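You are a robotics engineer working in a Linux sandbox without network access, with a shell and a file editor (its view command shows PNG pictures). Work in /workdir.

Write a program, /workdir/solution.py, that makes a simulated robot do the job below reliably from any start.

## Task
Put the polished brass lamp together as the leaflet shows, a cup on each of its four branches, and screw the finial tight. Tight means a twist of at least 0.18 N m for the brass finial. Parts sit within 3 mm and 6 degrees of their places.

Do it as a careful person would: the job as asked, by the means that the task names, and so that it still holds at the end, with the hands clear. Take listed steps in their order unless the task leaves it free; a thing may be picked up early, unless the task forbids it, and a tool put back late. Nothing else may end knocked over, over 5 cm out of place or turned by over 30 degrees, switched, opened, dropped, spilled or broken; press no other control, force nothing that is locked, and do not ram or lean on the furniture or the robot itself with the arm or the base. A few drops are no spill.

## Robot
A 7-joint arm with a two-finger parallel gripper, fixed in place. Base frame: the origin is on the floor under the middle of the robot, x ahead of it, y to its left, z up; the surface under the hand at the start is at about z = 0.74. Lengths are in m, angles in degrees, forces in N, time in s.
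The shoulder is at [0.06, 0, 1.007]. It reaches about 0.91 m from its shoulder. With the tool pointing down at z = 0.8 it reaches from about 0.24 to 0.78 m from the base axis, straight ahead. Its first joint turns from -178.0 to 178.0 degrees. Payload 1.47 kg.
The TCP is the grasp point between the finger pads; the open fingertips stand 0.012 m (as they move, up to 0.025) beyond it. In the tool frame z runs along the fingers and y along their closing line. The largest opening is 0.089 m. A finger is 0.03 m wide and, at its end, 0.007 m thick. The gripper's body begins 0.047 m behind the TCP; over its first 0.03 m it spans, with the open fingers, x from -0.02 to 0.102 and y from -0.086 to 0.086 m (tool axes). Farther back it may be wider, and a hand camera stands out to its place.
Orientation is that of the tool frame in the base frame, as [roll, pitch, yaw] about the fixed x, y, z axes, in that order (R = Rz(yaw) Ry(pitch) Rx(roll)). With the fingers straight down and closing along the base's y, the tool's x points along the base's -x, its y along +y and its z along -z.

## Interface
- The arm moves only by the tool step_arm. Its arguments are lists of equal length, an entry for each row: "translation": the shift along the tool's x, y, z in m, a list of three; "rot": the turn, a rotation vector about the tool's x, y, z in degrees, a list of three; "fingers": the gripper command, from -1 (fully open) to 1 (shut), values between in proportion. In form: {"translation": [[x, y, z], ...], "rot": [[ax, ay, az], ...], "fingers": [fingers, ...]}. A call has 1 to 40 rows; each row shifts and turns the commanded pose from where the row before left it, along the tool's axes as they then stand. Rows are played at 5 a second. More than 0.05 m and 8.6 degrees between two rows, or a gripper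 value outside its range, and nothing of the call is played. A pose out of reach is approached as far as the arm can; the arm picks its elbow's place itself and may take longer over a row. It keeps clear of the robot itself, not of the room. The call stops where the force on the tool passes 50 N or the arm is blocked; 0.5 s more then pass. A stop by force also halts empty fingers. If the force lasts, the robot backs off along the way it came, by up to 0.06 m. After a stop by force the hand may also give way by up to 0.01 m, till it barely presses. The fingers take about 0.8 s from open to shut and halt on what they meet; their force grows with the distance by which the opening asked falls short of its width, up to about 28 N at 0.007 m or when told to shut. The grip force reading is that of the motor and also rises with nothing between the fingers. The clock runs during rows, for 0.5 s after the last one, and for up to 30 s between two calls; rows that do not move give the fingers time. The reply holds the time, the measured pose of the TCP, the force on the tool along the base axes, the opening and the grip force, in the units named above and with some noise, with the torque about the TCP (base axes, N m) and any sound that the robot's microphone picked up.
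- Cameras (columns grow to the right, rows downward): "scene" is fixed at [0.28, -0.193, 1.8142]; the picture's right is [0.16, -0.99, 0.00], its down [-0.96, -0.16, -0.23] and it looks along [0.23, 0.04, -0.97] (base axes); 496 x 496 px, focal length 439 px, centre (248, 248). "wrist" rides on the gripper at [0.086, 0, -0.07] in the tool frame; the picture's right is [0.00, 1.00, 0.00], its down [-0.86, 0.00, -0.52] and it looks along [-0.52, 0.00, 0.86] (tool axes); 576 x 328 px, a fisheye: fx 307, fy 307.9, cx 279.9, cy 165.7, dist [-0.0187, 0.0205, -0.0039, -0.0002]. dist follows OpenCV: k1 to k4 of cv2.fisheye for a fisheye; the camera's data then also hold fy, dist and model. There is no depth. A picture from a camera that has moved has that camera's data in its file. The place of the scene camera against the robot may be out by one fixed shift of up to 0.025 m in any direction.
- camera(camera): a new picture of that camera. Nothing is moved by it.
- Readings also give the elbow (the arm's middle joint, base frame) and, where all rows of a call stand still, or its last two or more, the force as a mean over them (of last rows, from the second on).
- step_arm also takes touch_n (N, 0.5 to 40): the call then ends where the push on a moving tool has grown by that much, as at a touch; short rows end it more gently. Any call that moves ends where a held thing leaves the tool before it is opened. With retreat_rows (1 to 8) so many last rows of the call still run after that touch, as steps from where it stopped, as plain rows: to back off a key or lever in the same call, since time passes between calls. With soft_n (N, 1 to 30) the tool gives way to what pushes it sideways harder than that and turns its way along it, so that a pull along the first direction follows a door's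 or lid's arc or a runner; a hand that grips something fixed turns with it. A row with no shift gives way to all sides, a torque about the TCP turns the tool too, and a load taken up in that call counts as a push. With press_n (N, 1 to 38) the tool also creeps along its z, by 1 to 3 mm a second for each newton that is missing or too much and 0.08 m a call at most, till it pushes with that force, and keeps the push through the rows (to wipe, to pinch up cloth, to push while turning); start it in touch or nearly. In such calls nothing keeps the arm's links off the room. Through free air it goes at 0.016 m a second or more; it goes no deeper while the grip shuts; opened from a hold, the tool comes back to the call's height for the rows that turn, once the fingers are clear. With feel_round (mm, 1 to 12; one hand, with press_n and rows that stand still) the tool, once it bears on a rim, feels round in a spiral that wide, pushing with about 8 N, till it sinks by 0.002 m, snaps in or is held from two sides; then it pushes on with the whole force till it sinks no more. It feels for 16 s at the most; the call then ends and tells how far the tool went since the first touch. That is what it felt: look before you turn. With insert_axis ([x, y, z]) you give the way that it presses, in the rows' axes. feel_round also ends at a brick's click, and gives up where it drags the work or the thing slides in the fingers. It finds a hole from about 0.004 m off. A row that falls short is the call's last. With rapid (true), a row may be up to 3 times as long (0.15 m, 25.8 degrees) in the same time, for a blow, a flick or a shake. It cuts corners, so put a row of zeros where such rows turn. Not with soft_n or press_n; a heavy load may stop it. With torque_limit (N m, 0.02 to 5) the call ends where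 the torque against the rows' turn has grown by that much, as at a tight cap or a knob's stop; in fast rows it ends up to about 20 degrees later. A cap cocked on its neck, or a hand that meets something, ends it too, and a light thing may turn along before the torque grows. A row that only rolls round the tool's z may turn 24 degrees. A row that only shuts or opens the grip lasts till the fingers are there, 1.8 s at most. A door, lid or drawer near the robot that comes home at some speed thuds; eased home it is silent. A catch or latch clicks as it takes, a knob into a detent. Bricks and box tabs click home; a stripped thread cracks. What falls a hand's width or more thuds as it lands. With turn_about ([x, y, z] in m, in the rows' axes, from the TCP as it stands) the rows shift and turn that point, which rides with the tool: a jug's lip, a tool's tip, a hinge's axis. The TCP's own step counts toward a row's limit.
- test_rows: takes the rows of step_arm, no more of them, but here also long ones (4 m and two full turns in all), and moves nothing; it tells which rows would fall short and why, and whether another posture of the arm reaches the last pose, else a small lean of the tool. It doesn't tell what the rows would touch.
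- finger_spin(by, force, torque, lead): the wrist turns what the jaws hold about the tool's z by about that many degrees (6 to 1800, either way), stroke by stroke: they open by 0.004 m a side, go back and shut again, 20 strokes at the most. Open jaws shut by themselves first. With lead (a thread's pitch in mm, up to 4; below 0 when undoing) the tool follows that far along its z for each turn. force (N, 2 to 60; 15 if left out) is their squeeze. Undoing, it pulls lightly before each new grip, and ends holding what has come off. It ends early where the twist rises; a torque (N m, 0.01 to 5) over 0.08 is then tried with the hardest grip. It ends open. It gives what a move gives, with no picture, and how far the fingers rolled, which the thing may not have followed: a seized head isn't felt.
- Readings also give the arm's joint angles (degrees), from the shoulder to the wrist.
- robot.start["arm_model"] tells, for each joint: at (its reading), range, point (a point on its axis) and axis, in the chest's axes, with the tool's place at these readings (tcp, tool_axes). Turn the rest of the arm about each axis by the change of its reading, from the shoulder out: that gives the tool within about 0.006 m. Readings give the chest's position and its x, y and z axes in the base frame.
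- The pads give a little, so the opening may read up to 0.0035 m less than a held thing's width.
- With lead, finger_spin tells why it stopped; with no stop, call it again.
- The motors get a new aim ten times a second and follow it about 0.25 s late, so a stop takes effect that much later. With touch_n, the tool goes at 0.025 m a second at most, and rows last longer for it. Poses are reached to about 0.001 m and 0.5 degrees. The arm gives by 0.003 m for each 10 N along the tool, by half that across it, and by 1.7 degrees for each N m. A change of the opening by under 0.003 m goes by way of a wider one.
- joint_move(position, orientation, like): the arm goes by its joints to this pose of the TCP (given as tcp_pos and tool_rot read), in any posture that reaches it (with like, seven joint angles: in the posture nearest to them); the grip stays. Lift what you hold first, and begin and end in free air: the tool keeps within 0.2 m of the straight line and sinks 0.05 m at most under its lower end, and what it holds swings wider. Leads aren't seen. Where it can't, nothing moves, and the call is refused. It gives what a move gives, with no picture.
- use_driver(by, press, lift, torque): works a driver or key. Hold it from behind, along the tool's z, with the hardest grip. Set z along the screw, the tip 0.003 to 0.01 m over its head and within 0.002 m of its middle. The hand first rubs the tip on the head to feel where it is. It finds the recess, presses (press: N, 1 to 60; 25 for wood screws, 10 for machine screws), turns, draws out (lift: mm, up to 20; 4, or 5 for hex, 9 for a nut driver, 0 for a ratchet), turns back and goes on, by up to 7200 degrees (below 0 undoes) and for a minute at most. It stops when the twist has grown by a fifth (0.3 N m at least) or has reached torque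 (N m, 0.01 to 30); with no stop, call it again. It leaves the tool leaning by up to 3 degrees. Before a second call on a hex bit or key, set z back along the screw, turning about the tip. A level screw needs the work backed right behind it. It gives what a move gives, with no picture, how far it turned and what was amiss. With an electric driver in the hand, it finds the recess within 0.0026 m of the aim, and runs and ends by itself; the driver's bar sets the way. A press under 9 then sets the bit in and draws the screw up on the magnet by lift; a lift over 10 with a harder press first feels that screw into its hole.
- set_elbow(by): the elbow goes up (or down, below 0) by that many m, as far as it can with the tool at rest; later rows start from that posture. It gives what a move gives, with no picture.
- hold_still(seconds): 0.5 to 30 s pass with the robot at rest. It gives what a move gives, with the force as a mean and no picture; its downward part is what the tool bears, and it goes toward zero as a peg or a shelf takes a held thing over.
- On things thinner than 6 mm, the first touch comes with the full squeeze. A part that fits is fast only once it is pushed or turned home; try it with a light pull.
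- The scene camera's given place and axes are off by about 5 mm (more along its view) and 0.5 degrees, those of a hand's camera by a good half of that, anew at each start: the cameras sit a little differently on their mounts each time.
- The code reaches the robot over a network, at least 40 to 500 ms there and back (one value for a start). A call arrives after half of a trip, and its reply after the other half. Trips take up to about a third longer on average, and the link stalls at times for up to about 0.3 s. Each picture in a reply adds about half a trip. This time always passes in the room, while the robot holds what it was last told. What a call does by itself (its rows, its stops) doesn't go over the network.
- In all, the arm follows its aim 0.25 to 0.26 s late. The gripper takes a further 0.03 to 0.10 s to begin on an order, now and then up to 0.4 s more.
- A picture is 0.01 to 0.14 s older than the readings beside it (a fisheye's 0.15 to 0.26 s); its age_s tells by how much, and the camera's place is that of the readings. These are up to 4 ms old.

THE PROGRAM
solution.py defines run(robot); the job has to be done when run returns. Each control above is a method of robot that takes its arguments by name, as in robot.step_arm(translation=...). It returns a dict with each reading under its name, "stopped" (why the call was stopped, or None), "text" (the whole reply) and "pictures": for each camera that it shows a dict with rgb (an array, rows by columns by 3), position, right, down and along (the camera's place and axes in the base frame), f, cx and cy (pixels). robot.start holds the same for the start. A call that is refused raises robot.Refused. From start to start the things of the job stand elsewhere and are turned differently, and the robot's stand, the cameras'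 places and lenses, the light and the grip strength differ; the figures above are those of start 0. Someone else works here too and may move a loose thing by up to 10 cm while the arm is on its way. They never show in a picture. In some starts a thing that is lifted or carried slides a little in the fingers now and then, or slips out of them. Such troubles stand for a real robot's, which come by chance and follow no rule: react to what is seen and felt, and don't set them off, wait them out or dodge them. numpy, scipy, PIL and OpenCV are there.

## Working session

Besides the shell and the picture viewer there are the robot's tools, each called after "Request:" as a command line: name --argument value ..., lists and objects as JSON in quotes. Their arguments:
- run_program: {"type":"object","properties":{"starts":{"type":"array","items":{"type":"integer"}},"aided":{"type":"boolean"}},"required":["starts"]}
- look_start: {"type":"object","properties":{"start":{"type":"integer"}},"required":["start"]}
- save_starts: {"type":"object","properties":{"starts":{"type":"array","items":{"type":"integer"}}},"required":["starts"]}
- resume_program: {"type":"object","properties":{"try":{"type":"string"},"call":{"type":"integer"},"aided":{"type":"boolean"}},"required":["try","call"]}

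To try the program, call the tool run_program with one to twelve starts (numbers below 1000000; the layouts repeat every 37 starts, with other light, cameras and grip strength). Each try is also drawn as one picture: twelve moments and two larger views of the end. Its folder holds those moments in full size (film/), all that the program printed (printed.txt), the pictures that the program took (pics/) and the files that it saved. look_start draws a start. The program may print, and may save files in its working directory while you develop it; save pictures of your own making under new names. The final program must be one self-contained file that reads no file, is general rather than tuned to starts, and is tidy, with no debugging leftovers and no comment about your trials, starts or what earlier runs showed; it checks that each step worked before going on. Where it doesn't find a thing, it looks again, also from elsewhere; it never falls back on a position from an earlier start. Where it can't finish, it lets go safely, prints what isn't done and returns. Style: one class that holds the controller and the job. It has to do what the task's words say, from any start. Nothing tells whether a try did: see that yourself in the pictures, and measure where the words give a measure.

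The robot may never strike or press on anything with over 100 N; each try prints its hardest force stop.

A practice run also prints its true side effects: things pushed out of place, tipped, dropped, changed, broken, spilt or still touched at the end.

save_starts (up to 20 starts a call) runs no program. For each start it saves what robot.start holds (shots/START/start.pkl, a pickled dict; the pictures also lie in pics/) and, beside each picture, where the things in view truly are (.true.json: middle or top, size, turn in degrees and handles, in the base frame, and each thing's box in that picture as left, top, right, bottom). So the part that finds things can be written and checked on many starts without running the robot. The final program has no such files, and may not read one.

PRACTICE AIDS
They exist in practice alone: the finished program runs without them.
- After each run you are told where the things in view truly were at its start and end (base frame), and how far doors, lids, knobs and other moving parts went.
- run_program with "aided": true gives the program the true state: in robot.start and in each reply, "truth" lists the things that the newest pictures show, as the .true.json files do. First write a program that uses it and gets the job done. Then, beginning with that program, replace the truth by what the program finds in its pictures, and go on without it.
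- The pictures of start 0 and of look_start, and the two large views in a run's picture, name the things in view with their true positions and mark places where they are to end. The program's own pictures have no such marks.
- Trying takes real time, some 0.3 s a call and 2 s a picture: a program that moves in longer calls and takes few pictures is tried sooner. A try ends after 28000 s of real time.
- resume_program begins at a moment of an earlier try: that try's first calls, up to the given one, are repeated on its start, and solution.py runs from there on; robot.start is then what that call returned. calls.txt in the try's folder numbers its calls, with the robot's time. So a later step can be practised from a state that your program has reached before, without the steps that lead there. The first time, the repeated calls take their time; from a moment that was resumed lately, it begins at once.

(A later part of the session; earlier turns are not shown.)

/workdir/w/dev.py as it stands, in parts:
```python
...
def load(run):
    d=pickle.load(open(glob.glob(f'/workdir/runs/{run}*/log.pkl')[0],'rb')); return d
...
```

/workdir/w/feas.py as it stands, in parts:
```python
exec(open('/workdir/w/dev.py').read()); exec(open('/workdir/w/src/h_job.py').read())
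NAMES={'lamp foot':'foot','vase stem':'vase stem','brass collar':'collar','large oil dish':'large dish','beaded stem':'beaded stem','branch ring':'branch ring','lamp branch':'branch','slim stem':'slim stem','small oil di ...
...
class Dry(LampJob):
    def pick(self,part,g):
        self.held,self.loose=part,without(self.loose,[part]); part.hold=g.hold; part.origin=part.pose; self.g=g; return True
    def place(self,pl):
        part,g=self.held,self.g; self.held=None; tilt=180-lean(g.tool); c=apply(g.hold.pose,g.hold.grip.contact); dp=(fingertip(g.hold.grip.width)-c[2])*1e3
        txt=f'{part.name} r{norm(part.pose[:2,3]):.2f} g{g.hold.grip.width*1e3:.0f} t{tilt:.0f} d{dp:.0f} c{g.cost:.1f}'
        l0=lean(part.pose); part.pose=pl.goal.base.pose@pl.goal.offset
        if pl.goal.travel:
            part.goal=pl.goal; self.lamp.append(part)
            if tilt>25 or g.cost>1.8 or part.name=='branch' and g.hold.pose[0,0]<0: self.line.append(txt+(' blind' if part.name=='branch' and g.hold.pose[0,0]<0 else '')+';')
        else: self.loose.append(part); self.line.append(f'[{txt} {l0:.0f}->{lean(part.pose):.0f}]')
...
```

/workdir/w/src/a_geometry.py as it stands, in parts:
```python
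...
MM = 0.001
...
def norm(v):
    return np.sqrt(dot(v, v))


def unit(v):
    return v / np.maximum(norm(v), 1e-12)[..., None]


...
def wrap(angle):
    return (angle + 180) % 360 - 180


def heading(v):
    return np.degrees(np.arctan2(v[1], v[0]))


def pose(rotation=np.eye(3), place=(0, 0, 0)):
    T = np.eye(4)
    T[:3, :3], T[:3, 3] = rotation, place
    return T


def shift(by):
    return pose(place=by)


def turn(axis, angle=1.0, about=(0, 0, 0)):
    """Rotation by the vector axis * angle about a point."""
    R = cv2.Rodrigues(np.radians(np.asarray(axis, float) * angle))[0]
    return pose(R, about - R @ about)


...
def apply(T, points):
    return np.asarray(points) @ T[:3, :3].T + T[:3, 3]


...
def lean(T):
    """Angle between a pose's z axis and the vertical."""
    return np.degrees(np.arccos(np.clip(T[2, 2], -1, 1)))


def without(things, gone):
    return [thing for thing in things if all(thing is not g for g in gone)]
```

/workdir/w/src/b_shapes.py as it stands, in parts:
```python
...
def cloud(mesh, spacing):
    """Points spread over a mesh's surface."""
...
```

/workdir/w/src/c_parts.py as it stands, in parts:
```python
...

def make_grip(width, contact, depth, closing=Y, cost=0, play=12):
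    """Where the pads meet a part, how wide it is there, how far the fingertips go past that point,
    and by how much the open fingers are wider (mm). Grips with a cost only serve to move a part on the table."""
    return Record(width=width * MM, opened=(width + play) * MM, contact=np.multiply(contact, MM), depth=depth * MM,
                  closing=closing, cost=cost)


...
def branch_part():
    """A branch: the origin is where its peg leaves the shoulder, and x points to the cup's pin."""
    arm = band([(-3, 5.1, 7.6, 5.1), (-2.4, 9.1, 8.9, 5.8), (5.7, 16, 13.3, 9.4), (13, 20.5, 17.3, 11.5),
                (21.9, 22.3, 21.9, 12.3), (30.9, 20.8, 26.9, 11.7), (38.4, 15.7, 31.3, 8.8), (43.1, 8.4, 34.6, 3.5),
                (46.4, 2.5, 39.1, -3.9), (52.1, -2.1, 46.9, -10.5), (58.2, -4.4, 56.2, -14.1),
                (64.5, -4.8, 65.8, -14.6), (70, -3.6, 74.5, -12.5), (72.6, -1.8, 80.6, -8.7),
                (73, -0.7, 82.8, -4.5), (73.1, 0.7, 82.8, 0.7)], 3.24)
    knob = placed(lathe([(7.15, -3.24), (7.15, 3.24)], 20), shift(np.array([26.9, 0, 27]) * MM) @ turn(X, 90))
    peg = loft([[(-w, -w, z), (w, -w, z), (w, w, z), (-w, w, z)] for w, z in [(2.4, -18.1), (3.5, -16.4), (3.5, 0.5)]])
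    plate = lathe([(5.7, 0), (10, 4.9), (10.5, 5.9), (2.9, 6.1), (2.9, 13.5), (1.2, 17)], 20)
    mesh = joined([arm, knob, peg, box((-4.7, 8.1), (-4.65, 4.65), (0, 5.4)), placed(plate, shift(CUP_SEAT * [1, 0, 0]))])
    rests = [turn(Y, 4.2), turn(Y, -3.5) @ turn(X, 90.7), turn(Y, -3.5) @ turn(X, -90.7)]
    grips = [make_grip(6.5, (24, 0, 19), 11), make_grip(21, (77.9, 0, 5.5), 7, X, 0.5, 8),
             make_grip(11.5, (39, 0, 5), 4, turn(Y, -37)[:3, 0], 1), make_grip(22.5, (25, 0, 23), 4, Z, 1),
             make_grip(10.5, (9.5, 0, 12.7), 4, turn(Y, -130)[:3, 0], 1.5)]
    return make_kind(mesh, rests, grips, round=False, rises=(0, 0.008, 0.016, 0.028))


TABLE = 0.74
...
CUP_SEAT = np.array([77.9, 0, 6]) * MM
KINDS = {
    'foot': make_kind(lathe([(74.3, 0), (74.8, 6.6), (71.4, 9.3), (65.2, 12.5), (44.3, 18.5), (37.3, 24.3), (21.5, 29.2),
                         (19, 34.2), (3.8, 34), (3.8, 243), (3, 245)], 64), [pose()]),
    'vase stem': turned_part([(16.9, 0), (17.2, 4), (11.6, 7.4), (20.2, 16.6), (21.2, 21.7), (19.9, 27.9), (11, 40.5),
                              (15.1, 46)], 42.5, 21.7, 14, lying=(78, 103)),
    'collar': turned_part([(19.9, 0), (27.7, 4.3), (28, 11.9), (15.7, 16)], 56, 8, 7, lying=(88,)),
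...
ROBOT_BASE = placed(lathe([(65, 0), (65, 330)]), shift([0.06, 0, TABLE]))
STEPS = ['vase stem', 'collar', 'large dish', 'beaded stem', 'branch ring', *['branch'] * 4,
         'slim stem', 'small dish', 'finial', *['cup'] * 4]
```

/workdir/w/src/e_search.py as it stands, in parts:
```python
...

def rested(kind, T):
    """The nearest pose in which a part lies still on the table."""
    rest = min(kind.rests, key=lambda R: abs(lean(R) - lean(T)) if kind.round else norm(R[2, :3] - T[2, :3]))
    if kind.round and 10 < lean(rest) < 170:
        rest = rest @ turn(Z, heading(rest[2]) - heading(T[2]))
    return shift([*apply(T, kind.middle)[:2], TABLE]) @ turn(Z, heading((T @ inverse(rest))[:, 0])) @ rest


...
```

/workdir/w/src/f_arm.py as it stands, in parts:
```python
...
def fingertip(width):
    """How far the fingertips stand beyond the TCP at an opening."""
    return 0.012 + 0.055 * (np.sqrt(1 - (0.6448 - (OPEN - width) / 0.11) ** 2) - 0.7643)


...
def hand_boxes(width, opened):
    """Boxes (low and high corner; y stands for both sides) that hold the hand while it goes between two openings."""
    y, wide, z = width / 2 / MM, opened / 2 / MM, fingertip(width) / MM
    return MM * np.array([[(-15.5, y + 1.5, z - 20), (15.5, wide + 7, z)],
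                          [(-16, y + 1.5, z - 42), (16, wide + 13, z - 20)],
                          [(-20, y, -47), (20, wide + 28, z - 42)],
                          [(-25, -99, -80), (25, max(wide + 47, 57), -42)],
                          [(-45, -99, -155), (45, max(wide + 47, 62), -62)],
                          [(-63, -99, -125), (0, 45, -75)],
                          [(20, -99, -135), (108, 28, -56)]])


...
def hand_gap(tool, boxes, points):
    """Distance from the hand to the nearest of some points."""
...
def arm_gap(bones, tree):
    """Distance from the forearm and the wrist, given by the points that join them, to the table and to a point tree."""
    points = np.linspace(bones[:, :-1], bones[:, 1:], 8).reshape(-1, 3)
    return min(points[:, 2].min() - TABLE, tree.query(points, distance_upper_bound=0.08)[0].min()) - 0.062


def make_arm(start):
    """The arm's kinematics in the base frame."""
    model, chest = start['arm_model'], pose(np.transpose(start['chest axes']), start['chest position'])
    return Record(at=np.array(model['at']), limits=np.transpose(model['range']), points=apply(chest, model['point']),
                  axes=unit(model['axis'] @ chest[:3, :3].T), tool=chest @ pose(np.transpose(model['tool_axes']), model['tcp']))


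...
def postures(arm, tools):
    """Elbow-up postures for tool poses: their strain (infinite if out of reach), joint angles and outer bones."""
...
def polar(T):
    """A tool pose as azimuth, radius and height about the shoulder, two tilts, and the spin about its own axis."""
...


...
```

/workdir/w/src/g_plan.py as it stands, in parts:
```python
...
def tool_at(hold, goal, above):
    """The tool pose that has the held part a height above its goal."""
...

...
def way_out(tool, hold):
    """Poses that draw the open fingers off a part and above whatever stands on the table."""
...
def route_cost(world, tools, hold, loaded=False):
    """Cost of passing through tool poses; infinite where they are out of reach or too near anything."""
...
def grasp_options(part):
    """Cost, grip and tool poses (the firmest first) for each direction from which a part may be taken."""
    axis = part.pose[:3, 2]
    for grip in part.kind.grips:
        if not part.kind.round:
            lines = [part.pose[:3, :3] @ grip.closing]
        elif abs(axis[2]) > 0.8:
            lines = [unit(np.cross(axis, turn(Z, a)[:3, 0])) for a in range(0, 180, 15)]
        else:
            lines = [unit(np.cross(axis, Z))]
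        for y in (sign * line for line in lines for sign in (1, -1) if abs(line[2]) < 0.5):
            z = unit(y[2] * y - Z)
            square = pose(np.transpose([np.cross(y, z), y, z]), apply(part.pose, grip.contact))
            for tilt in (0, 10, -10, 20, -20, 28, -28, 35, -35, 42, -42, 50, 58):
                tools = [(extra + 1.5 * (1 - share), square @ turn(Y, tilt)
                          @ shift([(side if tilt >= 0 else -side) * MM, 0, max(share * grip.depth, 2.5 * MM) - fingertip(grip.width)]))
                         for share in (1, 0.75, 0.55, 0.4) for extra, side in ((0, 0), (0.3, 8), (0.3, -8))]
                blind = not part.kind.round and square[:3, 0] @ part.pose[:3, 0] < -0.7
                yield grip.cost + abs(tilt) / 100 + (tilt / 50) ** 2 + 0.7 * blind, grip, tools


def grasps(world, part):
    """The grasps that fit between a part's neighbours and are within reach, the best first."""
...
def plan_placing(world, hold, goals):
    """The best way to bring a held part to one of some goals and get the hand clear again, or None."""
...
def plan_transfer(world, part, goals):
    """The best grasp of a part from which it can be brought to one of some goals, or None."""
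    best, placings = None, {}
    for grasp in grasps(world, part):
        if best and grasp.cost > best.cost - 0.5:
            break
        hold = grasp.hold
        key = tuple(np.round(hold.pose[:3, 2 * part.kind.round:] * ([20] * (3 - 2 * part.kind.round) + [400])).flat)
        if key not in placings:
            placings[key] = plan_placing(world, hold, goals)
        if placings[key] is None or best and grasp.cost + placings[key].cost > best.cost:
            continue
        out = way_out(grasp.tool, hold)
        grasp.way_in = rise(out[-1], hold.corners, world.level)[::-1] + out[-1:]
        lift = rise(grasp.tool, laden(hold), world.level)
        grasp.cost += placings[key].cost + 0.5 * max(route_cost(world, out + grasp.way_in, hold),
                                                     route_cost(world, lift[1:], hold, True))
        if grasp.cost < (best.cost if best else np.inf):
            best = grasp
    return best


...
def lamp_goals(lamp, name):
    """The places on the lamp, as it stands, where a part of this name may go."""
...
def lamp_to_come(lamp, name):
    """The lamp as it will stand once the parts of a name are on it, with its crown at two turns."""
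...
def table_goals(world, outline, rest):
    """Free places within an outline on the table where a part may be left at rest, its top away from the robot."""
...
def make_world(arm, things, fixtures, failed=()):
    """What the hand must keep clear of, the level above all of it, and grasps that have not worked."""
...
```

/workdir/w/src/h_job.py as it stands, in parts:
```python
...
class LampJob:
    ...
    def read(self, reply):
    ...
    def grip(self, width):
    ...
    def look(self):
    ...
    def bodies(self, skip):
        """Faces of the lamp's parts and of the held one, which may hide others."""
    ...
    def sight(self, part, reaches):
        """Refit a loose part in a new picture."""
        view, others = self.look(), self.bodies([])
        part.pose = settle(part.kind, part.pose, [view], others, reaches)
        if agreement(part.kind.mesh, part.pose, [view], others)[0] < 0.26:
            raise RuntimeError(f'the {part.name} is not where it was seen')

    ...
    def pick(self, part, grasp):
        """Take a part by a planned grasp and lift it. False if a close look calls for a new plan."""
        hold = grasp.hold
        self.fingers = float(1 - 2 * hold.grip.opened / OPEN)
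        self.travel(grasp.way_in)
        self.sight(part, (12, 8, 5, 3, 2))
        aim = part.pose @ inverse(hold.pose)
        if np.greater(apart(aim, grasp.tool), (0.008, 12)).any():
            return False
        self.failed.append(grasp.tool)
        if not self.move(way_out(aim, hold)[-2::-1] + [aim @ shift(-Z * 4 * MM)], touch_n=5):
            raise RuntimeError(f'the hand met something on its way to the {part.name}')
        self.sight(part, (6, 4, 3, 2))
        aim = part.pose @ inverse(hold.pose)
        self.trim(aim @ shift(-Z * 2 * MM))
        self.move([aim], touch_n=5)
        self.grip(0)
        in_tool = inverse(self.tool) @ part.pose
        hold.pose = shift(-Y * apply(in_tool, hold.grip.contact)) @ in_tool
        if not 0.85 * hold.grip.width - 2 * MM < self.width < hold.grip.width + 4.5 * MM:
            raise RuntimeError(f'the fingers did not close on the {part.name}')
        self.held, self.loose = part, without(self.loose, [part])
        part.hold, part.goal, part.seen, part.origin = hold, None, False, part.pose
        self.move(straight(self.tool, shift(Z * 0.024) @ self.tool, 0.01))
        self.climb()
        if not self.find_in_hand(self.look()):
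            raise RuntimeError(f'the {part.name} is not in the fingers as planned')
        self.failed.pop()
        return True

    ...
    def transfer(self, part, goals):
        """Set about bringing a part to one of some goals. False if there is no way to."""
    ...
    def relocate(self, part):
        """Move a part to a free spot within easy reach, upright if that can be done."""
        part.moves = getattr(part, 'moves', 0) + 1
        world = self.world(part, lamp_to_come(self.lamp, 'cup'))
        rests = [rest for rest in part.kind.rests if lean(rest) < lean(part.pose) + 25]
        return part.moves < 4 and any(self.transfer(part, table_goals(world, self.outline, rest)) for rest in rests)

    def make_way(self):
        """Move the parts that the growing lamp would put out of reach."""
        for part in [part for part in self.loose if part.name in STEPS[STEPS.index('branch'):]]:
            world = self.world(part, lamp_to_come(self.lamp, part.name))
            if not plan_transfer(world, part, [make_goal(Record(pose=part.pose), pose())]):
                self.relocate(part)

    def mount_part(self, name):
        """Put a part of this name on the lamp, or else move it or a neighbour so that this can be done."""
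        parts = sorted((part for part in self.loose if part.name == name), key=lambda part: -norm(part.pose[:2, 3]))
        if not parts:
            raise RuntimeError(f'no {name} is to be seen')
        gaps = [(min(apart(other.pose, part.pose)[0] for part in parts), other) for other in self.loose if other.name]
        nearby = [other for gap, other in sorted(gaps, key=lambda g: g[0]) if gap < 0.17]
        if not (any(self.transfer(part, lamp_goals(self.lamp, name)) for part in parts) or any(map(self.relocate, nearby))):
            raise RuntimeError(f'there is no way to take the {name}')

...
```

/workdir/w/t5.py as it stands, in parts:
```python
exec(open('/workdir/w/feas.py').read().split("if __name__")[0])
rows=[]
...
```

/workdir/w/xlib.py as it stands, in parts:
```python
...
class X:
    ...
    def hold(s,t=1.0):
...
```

```bash
cd /workdir; cat runs/017_start29/printed.txt | grep -n "PICK\|Trouble\|Not done\|assembled\|seated.*False\|engage\|heard\|PLACE" | tail -40; tail -c 1500 runs/017_start5/printed.txt | head -20; ls runs/017_start5; tail -30 runs/017_start5/calls.txt | cut -c1-200; grep -n -i "finger_spin" runs/017_start5/calls.txt
```

```text
47:    233.2 PLACE lamp [591.3 -11.1 820. ] ln0.0 hd-120 -42 cost 0.81 [ -1.     0.53   0.02   1.01   0.11 -88.99]
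53:    247.1 #39 engage depth 6.7 
69:==  265.7 PICK large dish [490.4 189.1 740. ] ln0.0 hd-0 grip 26 pitch -0 cost 1.41 [23.72  0.47 -0.23 -0.01 -0.    6.28]
76:    295.0 PLACE lamp [590.8 -10.6 836. ] ln0.0 hd-120 -42 cost 1.25 [ -1.12   0.53   0.03   0.54   0.29 -88.76]
82:    313.4 #45 engage depth 6.3 
98:==  332.0 PICK beaded stem [395.  397.4 740. ] ln0.0 hd0 grip 32 pitch 0 cost 0.82 [49.86  0.52 -0.23 -0.    0.   -4.86]
104:    356.7 PLACE lamp [590.9 -10.7 862. ] ln0.0 hd-135 -42 cost 0.79 [ -1.12   0.53   0.04   0.87  -0.18 -88.48]
110:    370.9 #51 engage depth 5.8 
122:==  385.0 PICK branch ring [380.1 321.9 740. ] ln0.0 hd46 grip 57 pitch 0 cost 0.87 [45.16  0.45 -0.24  0.   -0.   -0.16]
128:    409.5 PLACE lamp [590.5 -10.  900. ] ln0.0 hd-90 -42 cost 0.79 [ -1.     0.53   0.02   0.52  -0.02 -89.21]
134:    423.6 #57 engage depth 6.9 
147:==  437.7 PICK branch [ 291.1 -173.8  757.9] ln4.7 hd-88 grip 7 pitch 5 cost 0.19 [-40.84   0.31  -0.22  -0.76   0.81 -46.97]
153:    456.1 PLACE lamp [609.1 -10.5 920. ] ln0.0 hd-1 None cost 0.00 [-1.02  0.57  0.01  0.52 -4.83  0.6 ]
161:    473.0 #63 engage depth 6.7 
166:==  477.0 PICK branch [ 506.6 -159.4  759.3] ln4.8 hd177 grip 7 pitch -5 cost 0.08 [-20.72   0.45  -0.22   1.15   0.37  17.75]
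172:    494.7 PLACE lamp [571.1 -11.  920. ] ln0.0 hd180 None cost 0.01 [-1.33  0.49  0.01  0.01  4.94  1.39]
181:    515.3 #69 engage depth 13.5 
185:      heard thud 518.4
187:    519.6 #70 seated branch False off [0. 0. 0.] 
194:    537.1 #74 seated branch False off [0. 0. 0.] 
195:Trouble: the branch is not seen in its place
205:==  613.7 PICK branch [567.9  63.2 762.4] ln88.4 hd139 grip 21 pitch -98 cost 2.70 [13.61  0.46 -0.22 -5.64  8.26 35.05]
207:Trouble: the branch has moved
217:==  714.9 PICK branch [565.7  55.7 748.1] ln87.8 hd135 grip 21 pitch -53 cost 3.42 [ 12.95   0.45  -0.23  20.15 -28.69  31.24]
224:    754.0 PLACE lamp [572.9  -9.5 920. ] ln0.0 hd179 None cost 0.44 [  2.78   0.43  -0.01 -46.25  -1.57  89.69]
232:      heard thud 768.3
235:    780.9 #118 engage depth 81.5 
238:    783.0 #119 seated branch False off [0. 0. 0.] 
245:    799.6 #123 seated branch False off [0. 0. 0.] 
246:Trouble: the branch is not seen in its place
256:==  872.3 PICK branch [414.1  62.5 746. ] ln91.2 hd142 grip 21 pitch -101 cost 3.02 [  21.3     0.32   -0.23    8.49   -6.56 -149.16]
262:    913.3 PLACE lamp [572.9  -9.5 920. ] ln0.0 hd179 None cost 1.48 [ -3.94   0.44  -0.01 102.65   4.8  -88.09]
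265:    921.9 #143 engage depth -46.8 EXC
266:Trouble: the lamp is not where it was seen
267:    926.2 PLACE table [472.2 172.1 745.9] ln90.7 hd150 None cost 0.79 [  31.78    0.41   -0.2     8.66   -8.83 -152.51]
280:== 1017.3 PICK branch [473.2 172.4 746.6] ln91.1 hd151 grip 12 pitch 65 cost 2.99 [27.01  0.43 -0.24  3.14 27.89 -2.2 ]
286:Trouble: the branch is not in the fingers as it was
287:   1063.6 PLACE table [472.9 171.6 745.9] ln90.3 hd151  cost -1.00 [26.9   0.43 -0.18  3.95 27.39 -2.08]
289:Trouble: the branch is not in the fingers as it was
290:   1072.6 PLACE table [472.9 171.6 745.9] ln90.3 hd151  cost -1.00 [26.9   0.43 -0.18  3.95 27.39 -2.08]
                                                                                                                                                                                                                                                                                                                                                                                                                                                                                                                                                                                                                                                                                                                                                                                                                                                                                                                                                                                                                                                                                                                                                                                                                                                                                                                                                                                                                                                                                                                                                          .
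calls.txt
film
film.png
log.pkl
pics
printed.txt
solution.py
563 1232.9 s step_arm
564 1233.9 s step_arm
565 1234.8 s step_arm
566 1236.7 s step_arm
567 1238.0 s step_arm
568 1241.7 s step_arm
569 1242.3 s camera
570 1245.1 s step_arm
571 1249.0 s step_arm
572 1249.6 s camera
573 1252.3 s step_arm
574 1252.8 s camera
575 1255.2 s step_arm
576 1256.2 s step_arm
577 1257.2 s step_arm
578 1258.7 s step_arm
579 1260.6 s step_arm
580 1261.8 s step_arm
581 1262.9 s step_arm
582 1263.4 s camera
583 1265.5 s step_arm
584 1270.0 s step_arm
585 1270.6 s camera
586 1274.0 s step_arm
587 1274.6 s camera
588 1278.0 s step_arm
589 1278.5 s camera
590 1282.0 s step_arm
591 1282.5 s camera
592 1291.7 s step_arm
473:473 989.5 s finger_spin
474:474 1051.9 s finger_spin
475:475 1086.4 s finger_spin
```

```bash
cd /workdir; python - <<'E'
import re
def sub(f,a,b):
    s=open(f).read(); assert s.count(a)==1,(f,a,s.count(a)); open(f,'w').write(s.replace(a,b))
f='w/src/c_parts.py'
sub(f,'''def make_grip(width, contact, depth, closing=Y, cost=0, play=12):
    """Where the pads meet a part, how wide it is there, how far the fingertips go past that point,
    and by how much the open fingers are wider (mm). Grips with a cost only serve to move a part on the table."""
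    return Record(width=width * MM, opened=(width + play) * MM, contact=np.multiply(contact, MM), depth=depth * MM,
                  closing=closing, cost=cost)''','''def make_grip(width, contact, depth, closing=Y, cost=0, play=12, approach=None):
    """Where the pads meet a part, how wide it is there, how far the fingertips go past that point, and by how much
    the open fingers are wider (mm). Grips with a cost only serve to move a part on the table, and those with an
    approach hold only if the fingers point along it."""
    return Record(width=width * MM, opened=(width + play) * MM, contact=np.multiply(contact, MM), depth=depth * MM,
                  closing=closing, cost=cost, approach=approach)''')
sub(f,'''    grips = [make_grip(6.5, (24, 0, 19), 11), make_grip(21, (77.9, 0, 5.5), 7, X, 0.5, 8),
             make_grip(11.5, (39, 0, 5), 4, turn(Y, -37)[:3, 0], 1), make_grip(22.5, (25, 0, 23), 4, Z, 1),
             make_grip(10.5, (9.5, 0, 12.7), 4, turn(Y, -130)[:3, 0], 1.5)]''','''    grips = [make_grip(6.5, (24, 0, 19), 11), make_grip(71.3, (55.3, 0, 19.8), 5.5, turn(Y, 28)[:3, 0], approach=Y),
             make_grip(21, (77.9, 0, 5.5), 7, X, 0.5, 8), make_grip(14.3, (27.4, 0, 30), 5, turn(Y, 10)[:3, 0], 1, 8),
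             make_grip(11.5, (39, 0, 5), 4, turn(Y, -37)[:3, 0], 1.5), make_grip(7, (0, 0, -9), 3.5, X, 1.5, 8)]''')
f='w/src/g_plan.py'
sub(f,'''            z = unit(y[2] * y - Z)
            square = pose(np.transpose([np.cross(y, z), y, z]), apply(part.pose, grip.contact))
            for tilt in (0, 10, -10, 20, -20, 28, -28, 35, -35, 42, -42, 50, 58):
                tools = [(extra + 1.5 * (1 - share), square @ turn(Y, tilt)
                          @ shift([(side if tilt >= 0 else -side) * MM, 0, max(share * grip.depth, 2.5 * MM) - fingertip(grip.width)]))
                         for share in (1, 0.75, 0.55, 0.4) for extra, side in ((0, 0), (0.3, 8), (0.3, -8))]
                blind = not part.kind.round and square[:3, 0] @ part.pose[:3, 0] < -0.7
''','''            if grip.approach is None:
                z, tilts, sides = unit(y[2] * y - Z), (0, 10, -10, 20, -20, 28, -28, 35, -35, 42, -42, 50, 58), (0, 8, -8, 12, -12)
            else:
                z = part.pose[:3, :3] @ grip.approach
                z, tilts, sides = -np.sign(z[2]) * z, (0,) * int(abs(z[2]) > 0.85), (0,)
            square = pose(np.transpose([np.cross(y, z), y, z]), apply(part.pose, grip.contact))
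            blind = not part.kind.round and square[:3, 0] @ part.pose[:3, 0] < -0.7
            for tilt in tilts:
                tools = [((side / 15) ** 2 + 1.5 * (1 - share), square @ turn(Y, tilt)
                          @ shift([(side if tilt >= 0 else -side) * MM, 0, max(share * grip.depth, 2.5 * MM) - fingertip(grip.width)]))
                         for share in (1, 0.75, 0.55, 0.4) for side in sides if grip.cost or abs(side) < 10]
''')
f='w/src/f_arm.py'
sub(f,'''                          [(-25, -99, -80), (25, max(wide + 47, 57), -42)],
                          [(-45, -99, -155), (45, max(wide + 47, 62), -62)],''','''                          [(-25, -99, -120), (25, max(wide + 47, 57), -42)],
                          [(-45, -99, -155), (45, 62, -62)],''')
f='w/src/h_job.py'
sub(f,'''        parts = sorted((part for part in self.loose if part.name == name), key=lambda part: -norm(part.pose[:2, 3]))
''','''        parts = sorted((part for part in self.loose if part.name == name),
                       key=lambda part: (lean(part.pose) < 45, -norm(part.pose[:2, 3])))
''')
sub(f,'''        if not (any(self.transfer(part, lamp_goals(self.lamp, name)) for part in parts) or any(map(self.relocate, nearby))):
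''','''        if not (any(self.transfer(part, lamp_goals(self.lamp, name)) or self.relocate(part) for part in parts)
                or any(map(self.relocate, without(nearby, parts)))):
''')
E
cat > w/t7.py <<'E'
exec(open('/workdir/w/why.py').read().split("if __name__=='__main__':\n  for a")[0])
st=pickle.load(open(f'shots/3/start.pkl','rb')); arm=make_arm(st); k=KINDS['branch']
for foot in [(0.39,-0.16),(0.48,0),(0.61,0.02),(0.47,0.52),(0.56,0.25)]:
 for side in (1,2):
  lamp=[Record(name='foot',kind=KINDS['foot'],pose=shift([*foot,TABLE]))]
  for n in STEPS[:5]:
    g=min(lamp_goals(lamp,n),key=lambda g:g.cost); lamp.append(Record(name=n,kind=KINDS[n],goal=g,pose=g.base.pose@g.offset))
  out=[]
  for i in range(4):
    w=make_world(arm,lamp,[cloud(ROBOT_BASE,0.02)]); w.level=1.025
    T=shift([0.45,-0.4 if foot[1]>-0.1 else 0.2,TABLE])@turn(Z,30)@k.rests[side]; goals=lamp_goals(lamp,'branch')
    g=plan_transfer(w,Record(kind=k,pose=T),goals)
    if g:
        pl=plan_placing(w,g.hold,goals); goal=pl.goal; seat=tool_at(g.hold,goal,0)
        out.append(f'g{g.hold.grip.width*1e3:.0f} c{g.cost:.1f} camz{seat[2,0]:.1f} {polar(seat)[3:].round()} q{postures(arm,[seat])[1][0].round()}')
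    else: out.append('None'); goal=goals[0]
    lamp.append(Record(name='branch',kind=k,goal=goal,pose=goal.base.pose@goal.offset))
  print(foot,side,*out,sep='\n   ')
E
OMP_NUM_THREADS=1 python w/t7.py
```

```text
(0.39, -0.16)
   1
   g71 c1.7 camz0.9 [-76. -49. -29.] q[ 18.  10.   1. 145. -87.  92. 127.]
   g71 c2.9 camz-0.9 [ 56.  70. -11.] q[-55.  41.   0.  93.  27. 133.  -9.]
   None
   None
(0.39, -0.16)
   2
   g71 c1.7 camz0.9 [ 69. -58.  22.] q[ -71.    5.   -1.  152.   93.   89. -129.]
   None
   None
   None
(0.48, 0)
   1
   g71 c1.5 camz0.9 [-72. -55. -25.] q[ 39.  13.   0. 141. -96.  87. 126.]
   None
   None
   None
(0.48, 0)
   2
   g71 c2.0 camz0.9 [ 72. -55.  25.] q[ -39.   13.   -0.  141.   96.   87. -126.]
   g71 c2.2 camz-0.9 [-56. -71. 114.] q[  33.   -9.    2.  168. -100.   86.    8.]
   None
   None
(0.61, 0.02)
   1
   g71 c1.6 camz0.9 [-72. -54. -25.] q[  31.   29.   -1.  116. -102.   81.  118.]
   None
   None
   None
(0.61, 0.02)
   2
   g71 c2.2 camz0.9 [ 68. -59.  21.] q[ -26.   26.    0.  120.  106.   79. -120.]
   g71 c2.4 camz-0.9 [-61. -66. 110.] q[  24.   10.    0.  145. -109.   81.    4.]
   None
   None
(0.47, 0.52)
   1
   g71 c1.6 camz0.9 [-75. -50. -28.] q[  75.   48.   -1.   84. -100.   78.  105.]
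   None
   None
   None
(0.47, 0.52)
   2
   g71 c2.3 camz-0.9 [-67. -60. 104.] q[  70.   26.   -0.  120. -107.   79.   -4.]
   None
   None
   None
(0.56, 0.25)
   1
   g71 c1.8 camz0.9 [-67. -61. -20.] q[  54.   27.   -0.  119. -108.   78.  120.]
   None
   None
   None
(0.56, 0.25)
   2
   g71 c2.1 camz0.9 [ 73. -53.  26.] q[  -2.   31.    1.  113.  101.   82. -117.]
   g71 c2.9 camz-0.9 [-53. -73. 116.] q[  44.    9.    0.  146. -118.   78.    6.]
   None
   None
```

```bash
cd /workdir; python - <<'E'
import re
def sub(f,a,b):
    s=open(f).read(); assert s.count(a)==1,(f,a,s.count(a)); open(f,'w').write(s.replace(a,b))
f='w/src/h_job.py'
sub(f,'''        """Move a part to a free spot within easy reach, upright if that can be done."""
        part.moves = getattr(part, 'moves', 0) + 1
        world = self.world(part, lamp_to_come(self.lamp, 'cup'))
        rests = [rest for rest in part.kind.rests if lean(rest) < lean(part.pose) + 25]
        return part.moves < 4 and any(self.transfer(part, table_goals(world, self.outline, rest)) for rest in rests)
''','''        """Move a part, the same side up, to a free spot within easy reach."""
        part.moves = getattr(part, 'moves', 0) + 1
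        world = self.world(part, lamp_to_come(self.lamp, 'cup'))
        return part.moves < 4 and self.transfer(part, table_goals(world, self.outline, nearest_rest(part.kind, part.pose)))

    def free_socket(self, part):
        """Take off a branch that keeps the hand from mounting another one. False if none is in the way."""
        mounted = [other for other in self.lamp if other.name == 'branch']
        bare = without(self.lamp, mounted)
        grasp = mounted and part.name == 'branch' and plan_transfer(self.world(part, bare), part, lamp_goals(bare, 'branch'))
        if not grasp:
            return False
        hand = apply(grasp.placing.way_in[-1], -0.03 * Z)
        branch = min(mounted, key=lambda other: norm(apply(other.pose, CUP_SEAT) - hand))
        self.lamp, self.loose = without(self.lamp, [branch]), self.loose + [branch]
        done = self.transfer(branch, lamp_goals(self.lamp + [branch], 'branch')) or self.relocate(branch)
        if branch.goal and any(other is branch for other in self.loose):
            self.lamp, self.loose = self.lamp + [branch], without(self.loose, [branch])
        return done
''')
sub(f,'''        if not (any(self.transfer(part, lamp_goals(self.lamp, name)) or self.relocate(part) for part in parts)
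''','''        if not (any(self.transfer(part, lamp_goals(self.lamp, name)) or self.free_socket(part) or self.relocate(part) for part in parts)
''')
f='w/src/e_search.py'
sub(f,'''def rested(kind, T):
    """The nearest pose in which a part lies still on the table."""
    rest = min(kind.rests, key=lambda R: abs(lean(R) - lean(T)) if kind.round else norm(R[2, :3] - T[2, :3]))
''','''def nearest_rest(kind, T):
    return min(kind.rests, key=lambda R: abs(lean(R) - lean(T)) if kind.round else norm(R[2, :3] - T[2, :3]))


def rested(kind, T):
    """The nearest pose in which a part lies still on the table."""
    rest = nearest_rest(kind, T)
''')
f='w/src/g_plan.py'
sub(f,'''        out = way_out(grasp.tool, hold)
        grasp.way_in =''','''        out, grasp.placing = way_out(grasp.tool, hold), placings[key]
        grasp.way_in =''')
sub(f,'''        grasp.cost += placings[key].cost + 0.5 * max(route_cost(world, out + grasp.way_in, hold),
                                                     route_cost(world, lift[1:], hold, True))''','''        grasp.cost += grasp.placing.cost + 0.5 * max(route_cost(world, out + grasp.way_in, hold),
                                                     route_cost(world, lift[1:], hold, True))''')
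E
python -c "
import pickle; st=pickle.load(open('shots/3/start.pkl','rb')); print(st['arm_model']['range'])"
cat > w/t8.py <<'E'
exec(open('/workdir/w/why.py').read().split("if __name__=='__main__':\n  for a")[0])
st=pickle.load(open(f'shots/3/start.pkl','rb')); arm=make_arm(st); k=KINDS['branch']
for foot in [(0.48,0),(0.47,0.52)]:
 for side in (1,2):
  lamp=[Record(name='foot',kind=KINDS['foot'],pose=shift([*foot,TABLE]))]
  for n in STEPS[:5]:
    g=min(lamp_goals(lamp,n),key=lambda g:g.cost); lamp.append(Record(name=n,kind=KINDS[n],goal=g,pose=g.base.pose@g.offset))
  w=make_world(arm,lamp,[cloud(ROBOT_BASE,0.02)]); w.level=1.025
  T=shift([0.45,-0.4 if foot[1]>-0.1 else 0.2,TABLE])@turn(Z,30)@k.rests[side]; goals=lamp_goals(lamp,'branch')
  for g in [g for g in grasps(w,Record(kind=k,pose=T)) if g.hold.grip.approach is not None]:
    for i,goal in enumerate(goals):
        seat=tool_at(g.hold,goal,0); sn,q,b=postures(arm,[seat])
        nb=[round(1e3*hand_gap(seat,g.hold.boxes,apply(o.base.pose@o.offset,k.points))) for o in goals if o is not goal]
        print(foot,side,f'camz{seat[2,0]:.1f} dir{wrap(heading(seat[:,2])-heading(np.array(foot)-[0.06,0])):.0f} gap{1e3*hand_gap(seat,g.hold.boxes,w.points):.0f} nb{nb} strain {sn[0]:.1f} {q[0].round()} armgap {1e3*arm_gap(b,w.tree):.0f}',(lambda p:p and round(p.cost,1))(plan_placing(w,g.hold,[goal])))
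E
OMP_NUM_THREADS=1 python w/t8.py
```

```text
[[-175.0, 175.0], [-116.0, 118.0], [-175.0, 175.0], [-3.0, 181.0], [-175.0, 175.0], [-95.0, 178.0], [-175.0, 175.0]]
(0.48, 0) 1 camz0.9 dir-45 gap20 nb[0, 43, 31] strain 0.0 [ 39.  13.   0. 141. -96.  87. 126.] armgap 138 1.1
(0.48, 0) 1 camz0.9 dir45 gap20 nb[31, 0, 43] strain inf [ -33.   -9.   -2.  168.  100.   86. -175.] armgap 138 None
(0.48, 0) 1 camz0.9 dir135 gap20 nb[43, 31, 0] strain inf [ -27.   53.    2.   73.   30.  140. -175.] armgap 138 None
(0.48, 0) 1 camz0.9 dir-135 gap20 nb[0, 43, 31] strain 0.6 [ 16.  71.  -0.  42. -55. 143. 103.] armgap 138 None
(0.48, 0) 2 camz-0.9 dir135 gap4 nb[31, 43, 0] strain 0.6 [-16.  71.   0.  42.  55. 143.  77.] armgap 138 None
(0.48, 0) 2 camz-0.9 dir-135 gap4 nb[0, 31, 43] strain 0.1 [ 26.  53.  -0.  73. -31. 141.   3.] armgap 138 None
(0.48, 0) 2 camz-0.9 dir-45 gap4 nb[43, 0, 31] strain 0.1 [  33.   -9.    2.  168. -100.   86.    8.] armgap 138 1.7
(0.48, 0) 2 camz-0.9 dir45 gap4 nb[31, 43, 0] strain 0.0 [-39.  13.  -0. 141.  96.  87.  54.] armgap 138 1.7
(0.48, 0) 2 camz0.9 dir135 gap20 nb[31, 43, 0] strain 0.6 [ -16.   71.    0.   42.   55.  143. -103.] armgap 138 None
(0.48, 0) 2 camz0.9 dir-135 gap20 nb[0, 31, 43] strain inf [ 27.  53.  -2.  73. -30. 140. 175.] armgap 138 None
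(0.48, 0) 2 camz0.9 dir-45 gap20 nb[43, 0, 31] strain inf [  33.   -9.    2.  168. -100.   86.  175.] armgap 138 None
(0.48, 0) 2 camz0.9 dir45 gap20 nb[31, 43, 0] strain 0.0 [ -39.   13.   -0.  141.   96.   87. -126.] armgap 138 1.1
(0.47, 0.52) 1 camz0.9 dir-142 gap20 nb[0, 43, 31] strain inf [ 64.  90.  -2.  -0. -50. 147.  98.] armgap 138 None
(0.47, 0.52) 1 camz0.9 dir-52 gap20 nb[31, 0, 43] strain 0.1 [  75.   48.   -1.   84. -100.   78.  105.] armgap 138 1.2
(0.47, 0.52) 1 camz0.9 dir38 gap20 nb[43, 31, 0] strain inf [  40.   21.   -0.  127.  126.   70. -175.] armgap 138 None
(0.47, 0.52) 1 camz0.9 dir128 gap20 nb[0, 43, 31] strain inf [  27.   92.    2.    2.   62.  153. -144.] armgap 138 None
(0.47, 0.52) 2 camz-0.9 dir38 gap4 nb[31, 43, 0] strain 0.6 [ 30.  38.   1. 100. 114.  70.  65.] armgap 138 2.3
(0.47, 0.52) 2 camz-0.9 dir128 gap4 nb[0, 31, 43] strain inf [ 35.  93.   2.  -0.  65. 139.  96.] armgap 138 None
(0.47, 0.52) 2 camz-0.9 dir-142 gap4 nb[43, 0, 31] strain inf [ 72.  89.  -2.   2. -37. 160. -12.] armgap 138 None
(0.47, 0.52) 2 camz-0.9 dir-52 gap4 nb[31, 43, 0] strain 0.3 [  70.   26.   -0.  120. -107.   79.   -4.] armgap 138 1.9
(0.47, 0.52) 2 camz0.9 dir38 gap20 nb[31, 43, 0] strain 0.6 [  30.   38.    1.  100.  114.   70. -115.] armgap 138 1.6
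(0.47, 0.52) 2 camz0.9 dir128 gap20 nb[0, 31, 43] strain inf [ 35.  93.   2.   0.  65. 139. -84.] armgap 138 None
(0.47, 0.52) 2 camz0.9 dir-142 gap20 nb[43, 0, 31] strain inf [ 72.  89.  -2.   2. -38. 160. 165.] armgap 138 None
(0.47, 0.52) 2 camz0.9 dir-52 gap20 nb[31, 43, 0] strain inf [  70.   26.   -0.  120. -107.   79.  175.] armgap 138 None
```

```bash
cd /workdir; python - <<'E'
import re
def sub(f,a,b):
    s=open(f).read(); assert s.count(a)==1,(f,a,s.count(a)); open(f,'w').write(s.replace(a,b))
f='w/src/h_job.py'
s=open(f).read(); i=s.index('    def free_socket'); j=s.index('    def make_way')
s=s[:i]+'''    def free_socket(self, part):
        """Move a branch on the lamp that keeps the hand from mounting another one. False if none is in the way."""
        mounted = [other for other in self.lamp if other.name == part.name == 'branch']
        bare = without(self.lamp, mounted)
        grasp = mounted and plan_transfer(self.world(part, bare), part, lamp_goals(bare, 'branch'))
        if not grasp:
            return False

        def clear(T):
            return norm(apply(T, CUP_SEAT) - apply(grasp.placing.way_in[-1], -0.03 * Z)) > 0.15

        sockets = [goal for goal in lamp_goals(self.lamp, 'branch') if clear(goal.base.pose @ goal.offset)]
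        return any(self.transfer(other, sockets) or self.relocate(other) for other in mounted if not clear(other.pose))

'''+s[j:]
open(f,'w').write(s)
sub(f,"view, others = self.look(), self.bodies([])","view, others = self.look(), self.bodies([part])")
sub(f,"self.held, self.loose = part, without(self.loose, [part])","self.held, self.loose, self.lamp = part, without(self.loose, [part]), without(self.lamp, [part])")
f='w/feas.py'
sub(f,"self.held,self.loose=part,without(self.loose,[part]);","self.held,self.loose,self.lamp=part,without(self.loose,[part]),without(self.lamp,[part]);")
sub(f,"if tilt>25 or g.cost>1.8 or","if tilt>25 or g.cost>1.8 or l0>45 or part.origin[2,3]>0.85 or")
E
export OMP_NUM_THREADS=1; (python w/feas.py 1 2 3 6 7 10 > /tmp/f1.txt 2>&1 &  python w/feas.py 14 17 20 25 27 30 33 > /tmp/f2.txt 2>&1; wait); cat /tmp/f1.txt /tmp/f2.txt
```

```text
1 50s <14s> [branch r0.57 g21 t0 d7 c1.5 100->91] branch r0.51 g71 t4 d4 c1.7; small dish r0.32 g26 t28 d5 c1.9;
2 59s [cup r0.90 g46 t42 d15 c4.8 0->0] <19s> branch r0.64 g71 t14 d5 c1.6; branch r0.82 g7 t35 d11 c2.8;
3 67s [cup r0.65 g46 t0 d15 c1.4 0->0] <25s> [branch r0.42 g21 t4 d7 c1.7 91->91] branch r0.49 g71 t4 d4 c1.7;
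6 60s <16s> branch r0.74 g71 t4 d4 c2.2 blind;
7 58s <13s> [branch r0.86 g21 t11 d4 c2.6 91->91] branch r0.45 g71 t4 d4 c1.9; [branch r0.80 g7 t20 d11 c0.9 4->4] branch r0.77 g7 t0 d11 c1.0 blind;
10 75s [branch r0.70 g71 t4 d4 c1.7 91->91] <15s> branch ring r0.78 g57 t20 d6 c2.5; [branch r0.85 g21 t20 d7 c3.1 91->91] branch r0.55 g71 t4 d4 c2.1; branch r0.53 g71 t4 d4 c2.5 blind; branch r0.49 g7 t0 d11 c1.2 blind; cup r0.53 g46 t28 d15 c1.9;
14 47s <12s> branch r0.71 g71 t2 d5 c1.6;
17 48s <12s> branch r0.53 g71 t4 d4 c2.1 blind; branch r0.62 g7 t0 d11 c0.9 blind; branch r0.41 g7 t28 d11 c1.5;
20 51s <12s> [branch r0.70 g21 t10 d7 c2.1 105->91] branch r0.47 g71 t4 d4 c1.8;
25 50s <13s> branch r0.68 g71 t4 d4 c1.6;
27 59s [branch r0.52 g7 t0 d11 c1.3 4->4] <18s> branch r0.76 g71 t7 d5 c1.6; branch r0.69 g71 t10 d2 c3.6 blind; [branch r0.78 g7 t20 d11 c1.7 4->4]
30 48s <13s> branch r0.66 g71 t4 d4 c1.9; branch r0.77 g7 t10 d11 c2.4; cup r0.83 g46 t28 d15 c1.0;
33 46s <12s> branch r0.71 g71 t0 d5 c1.5;
```

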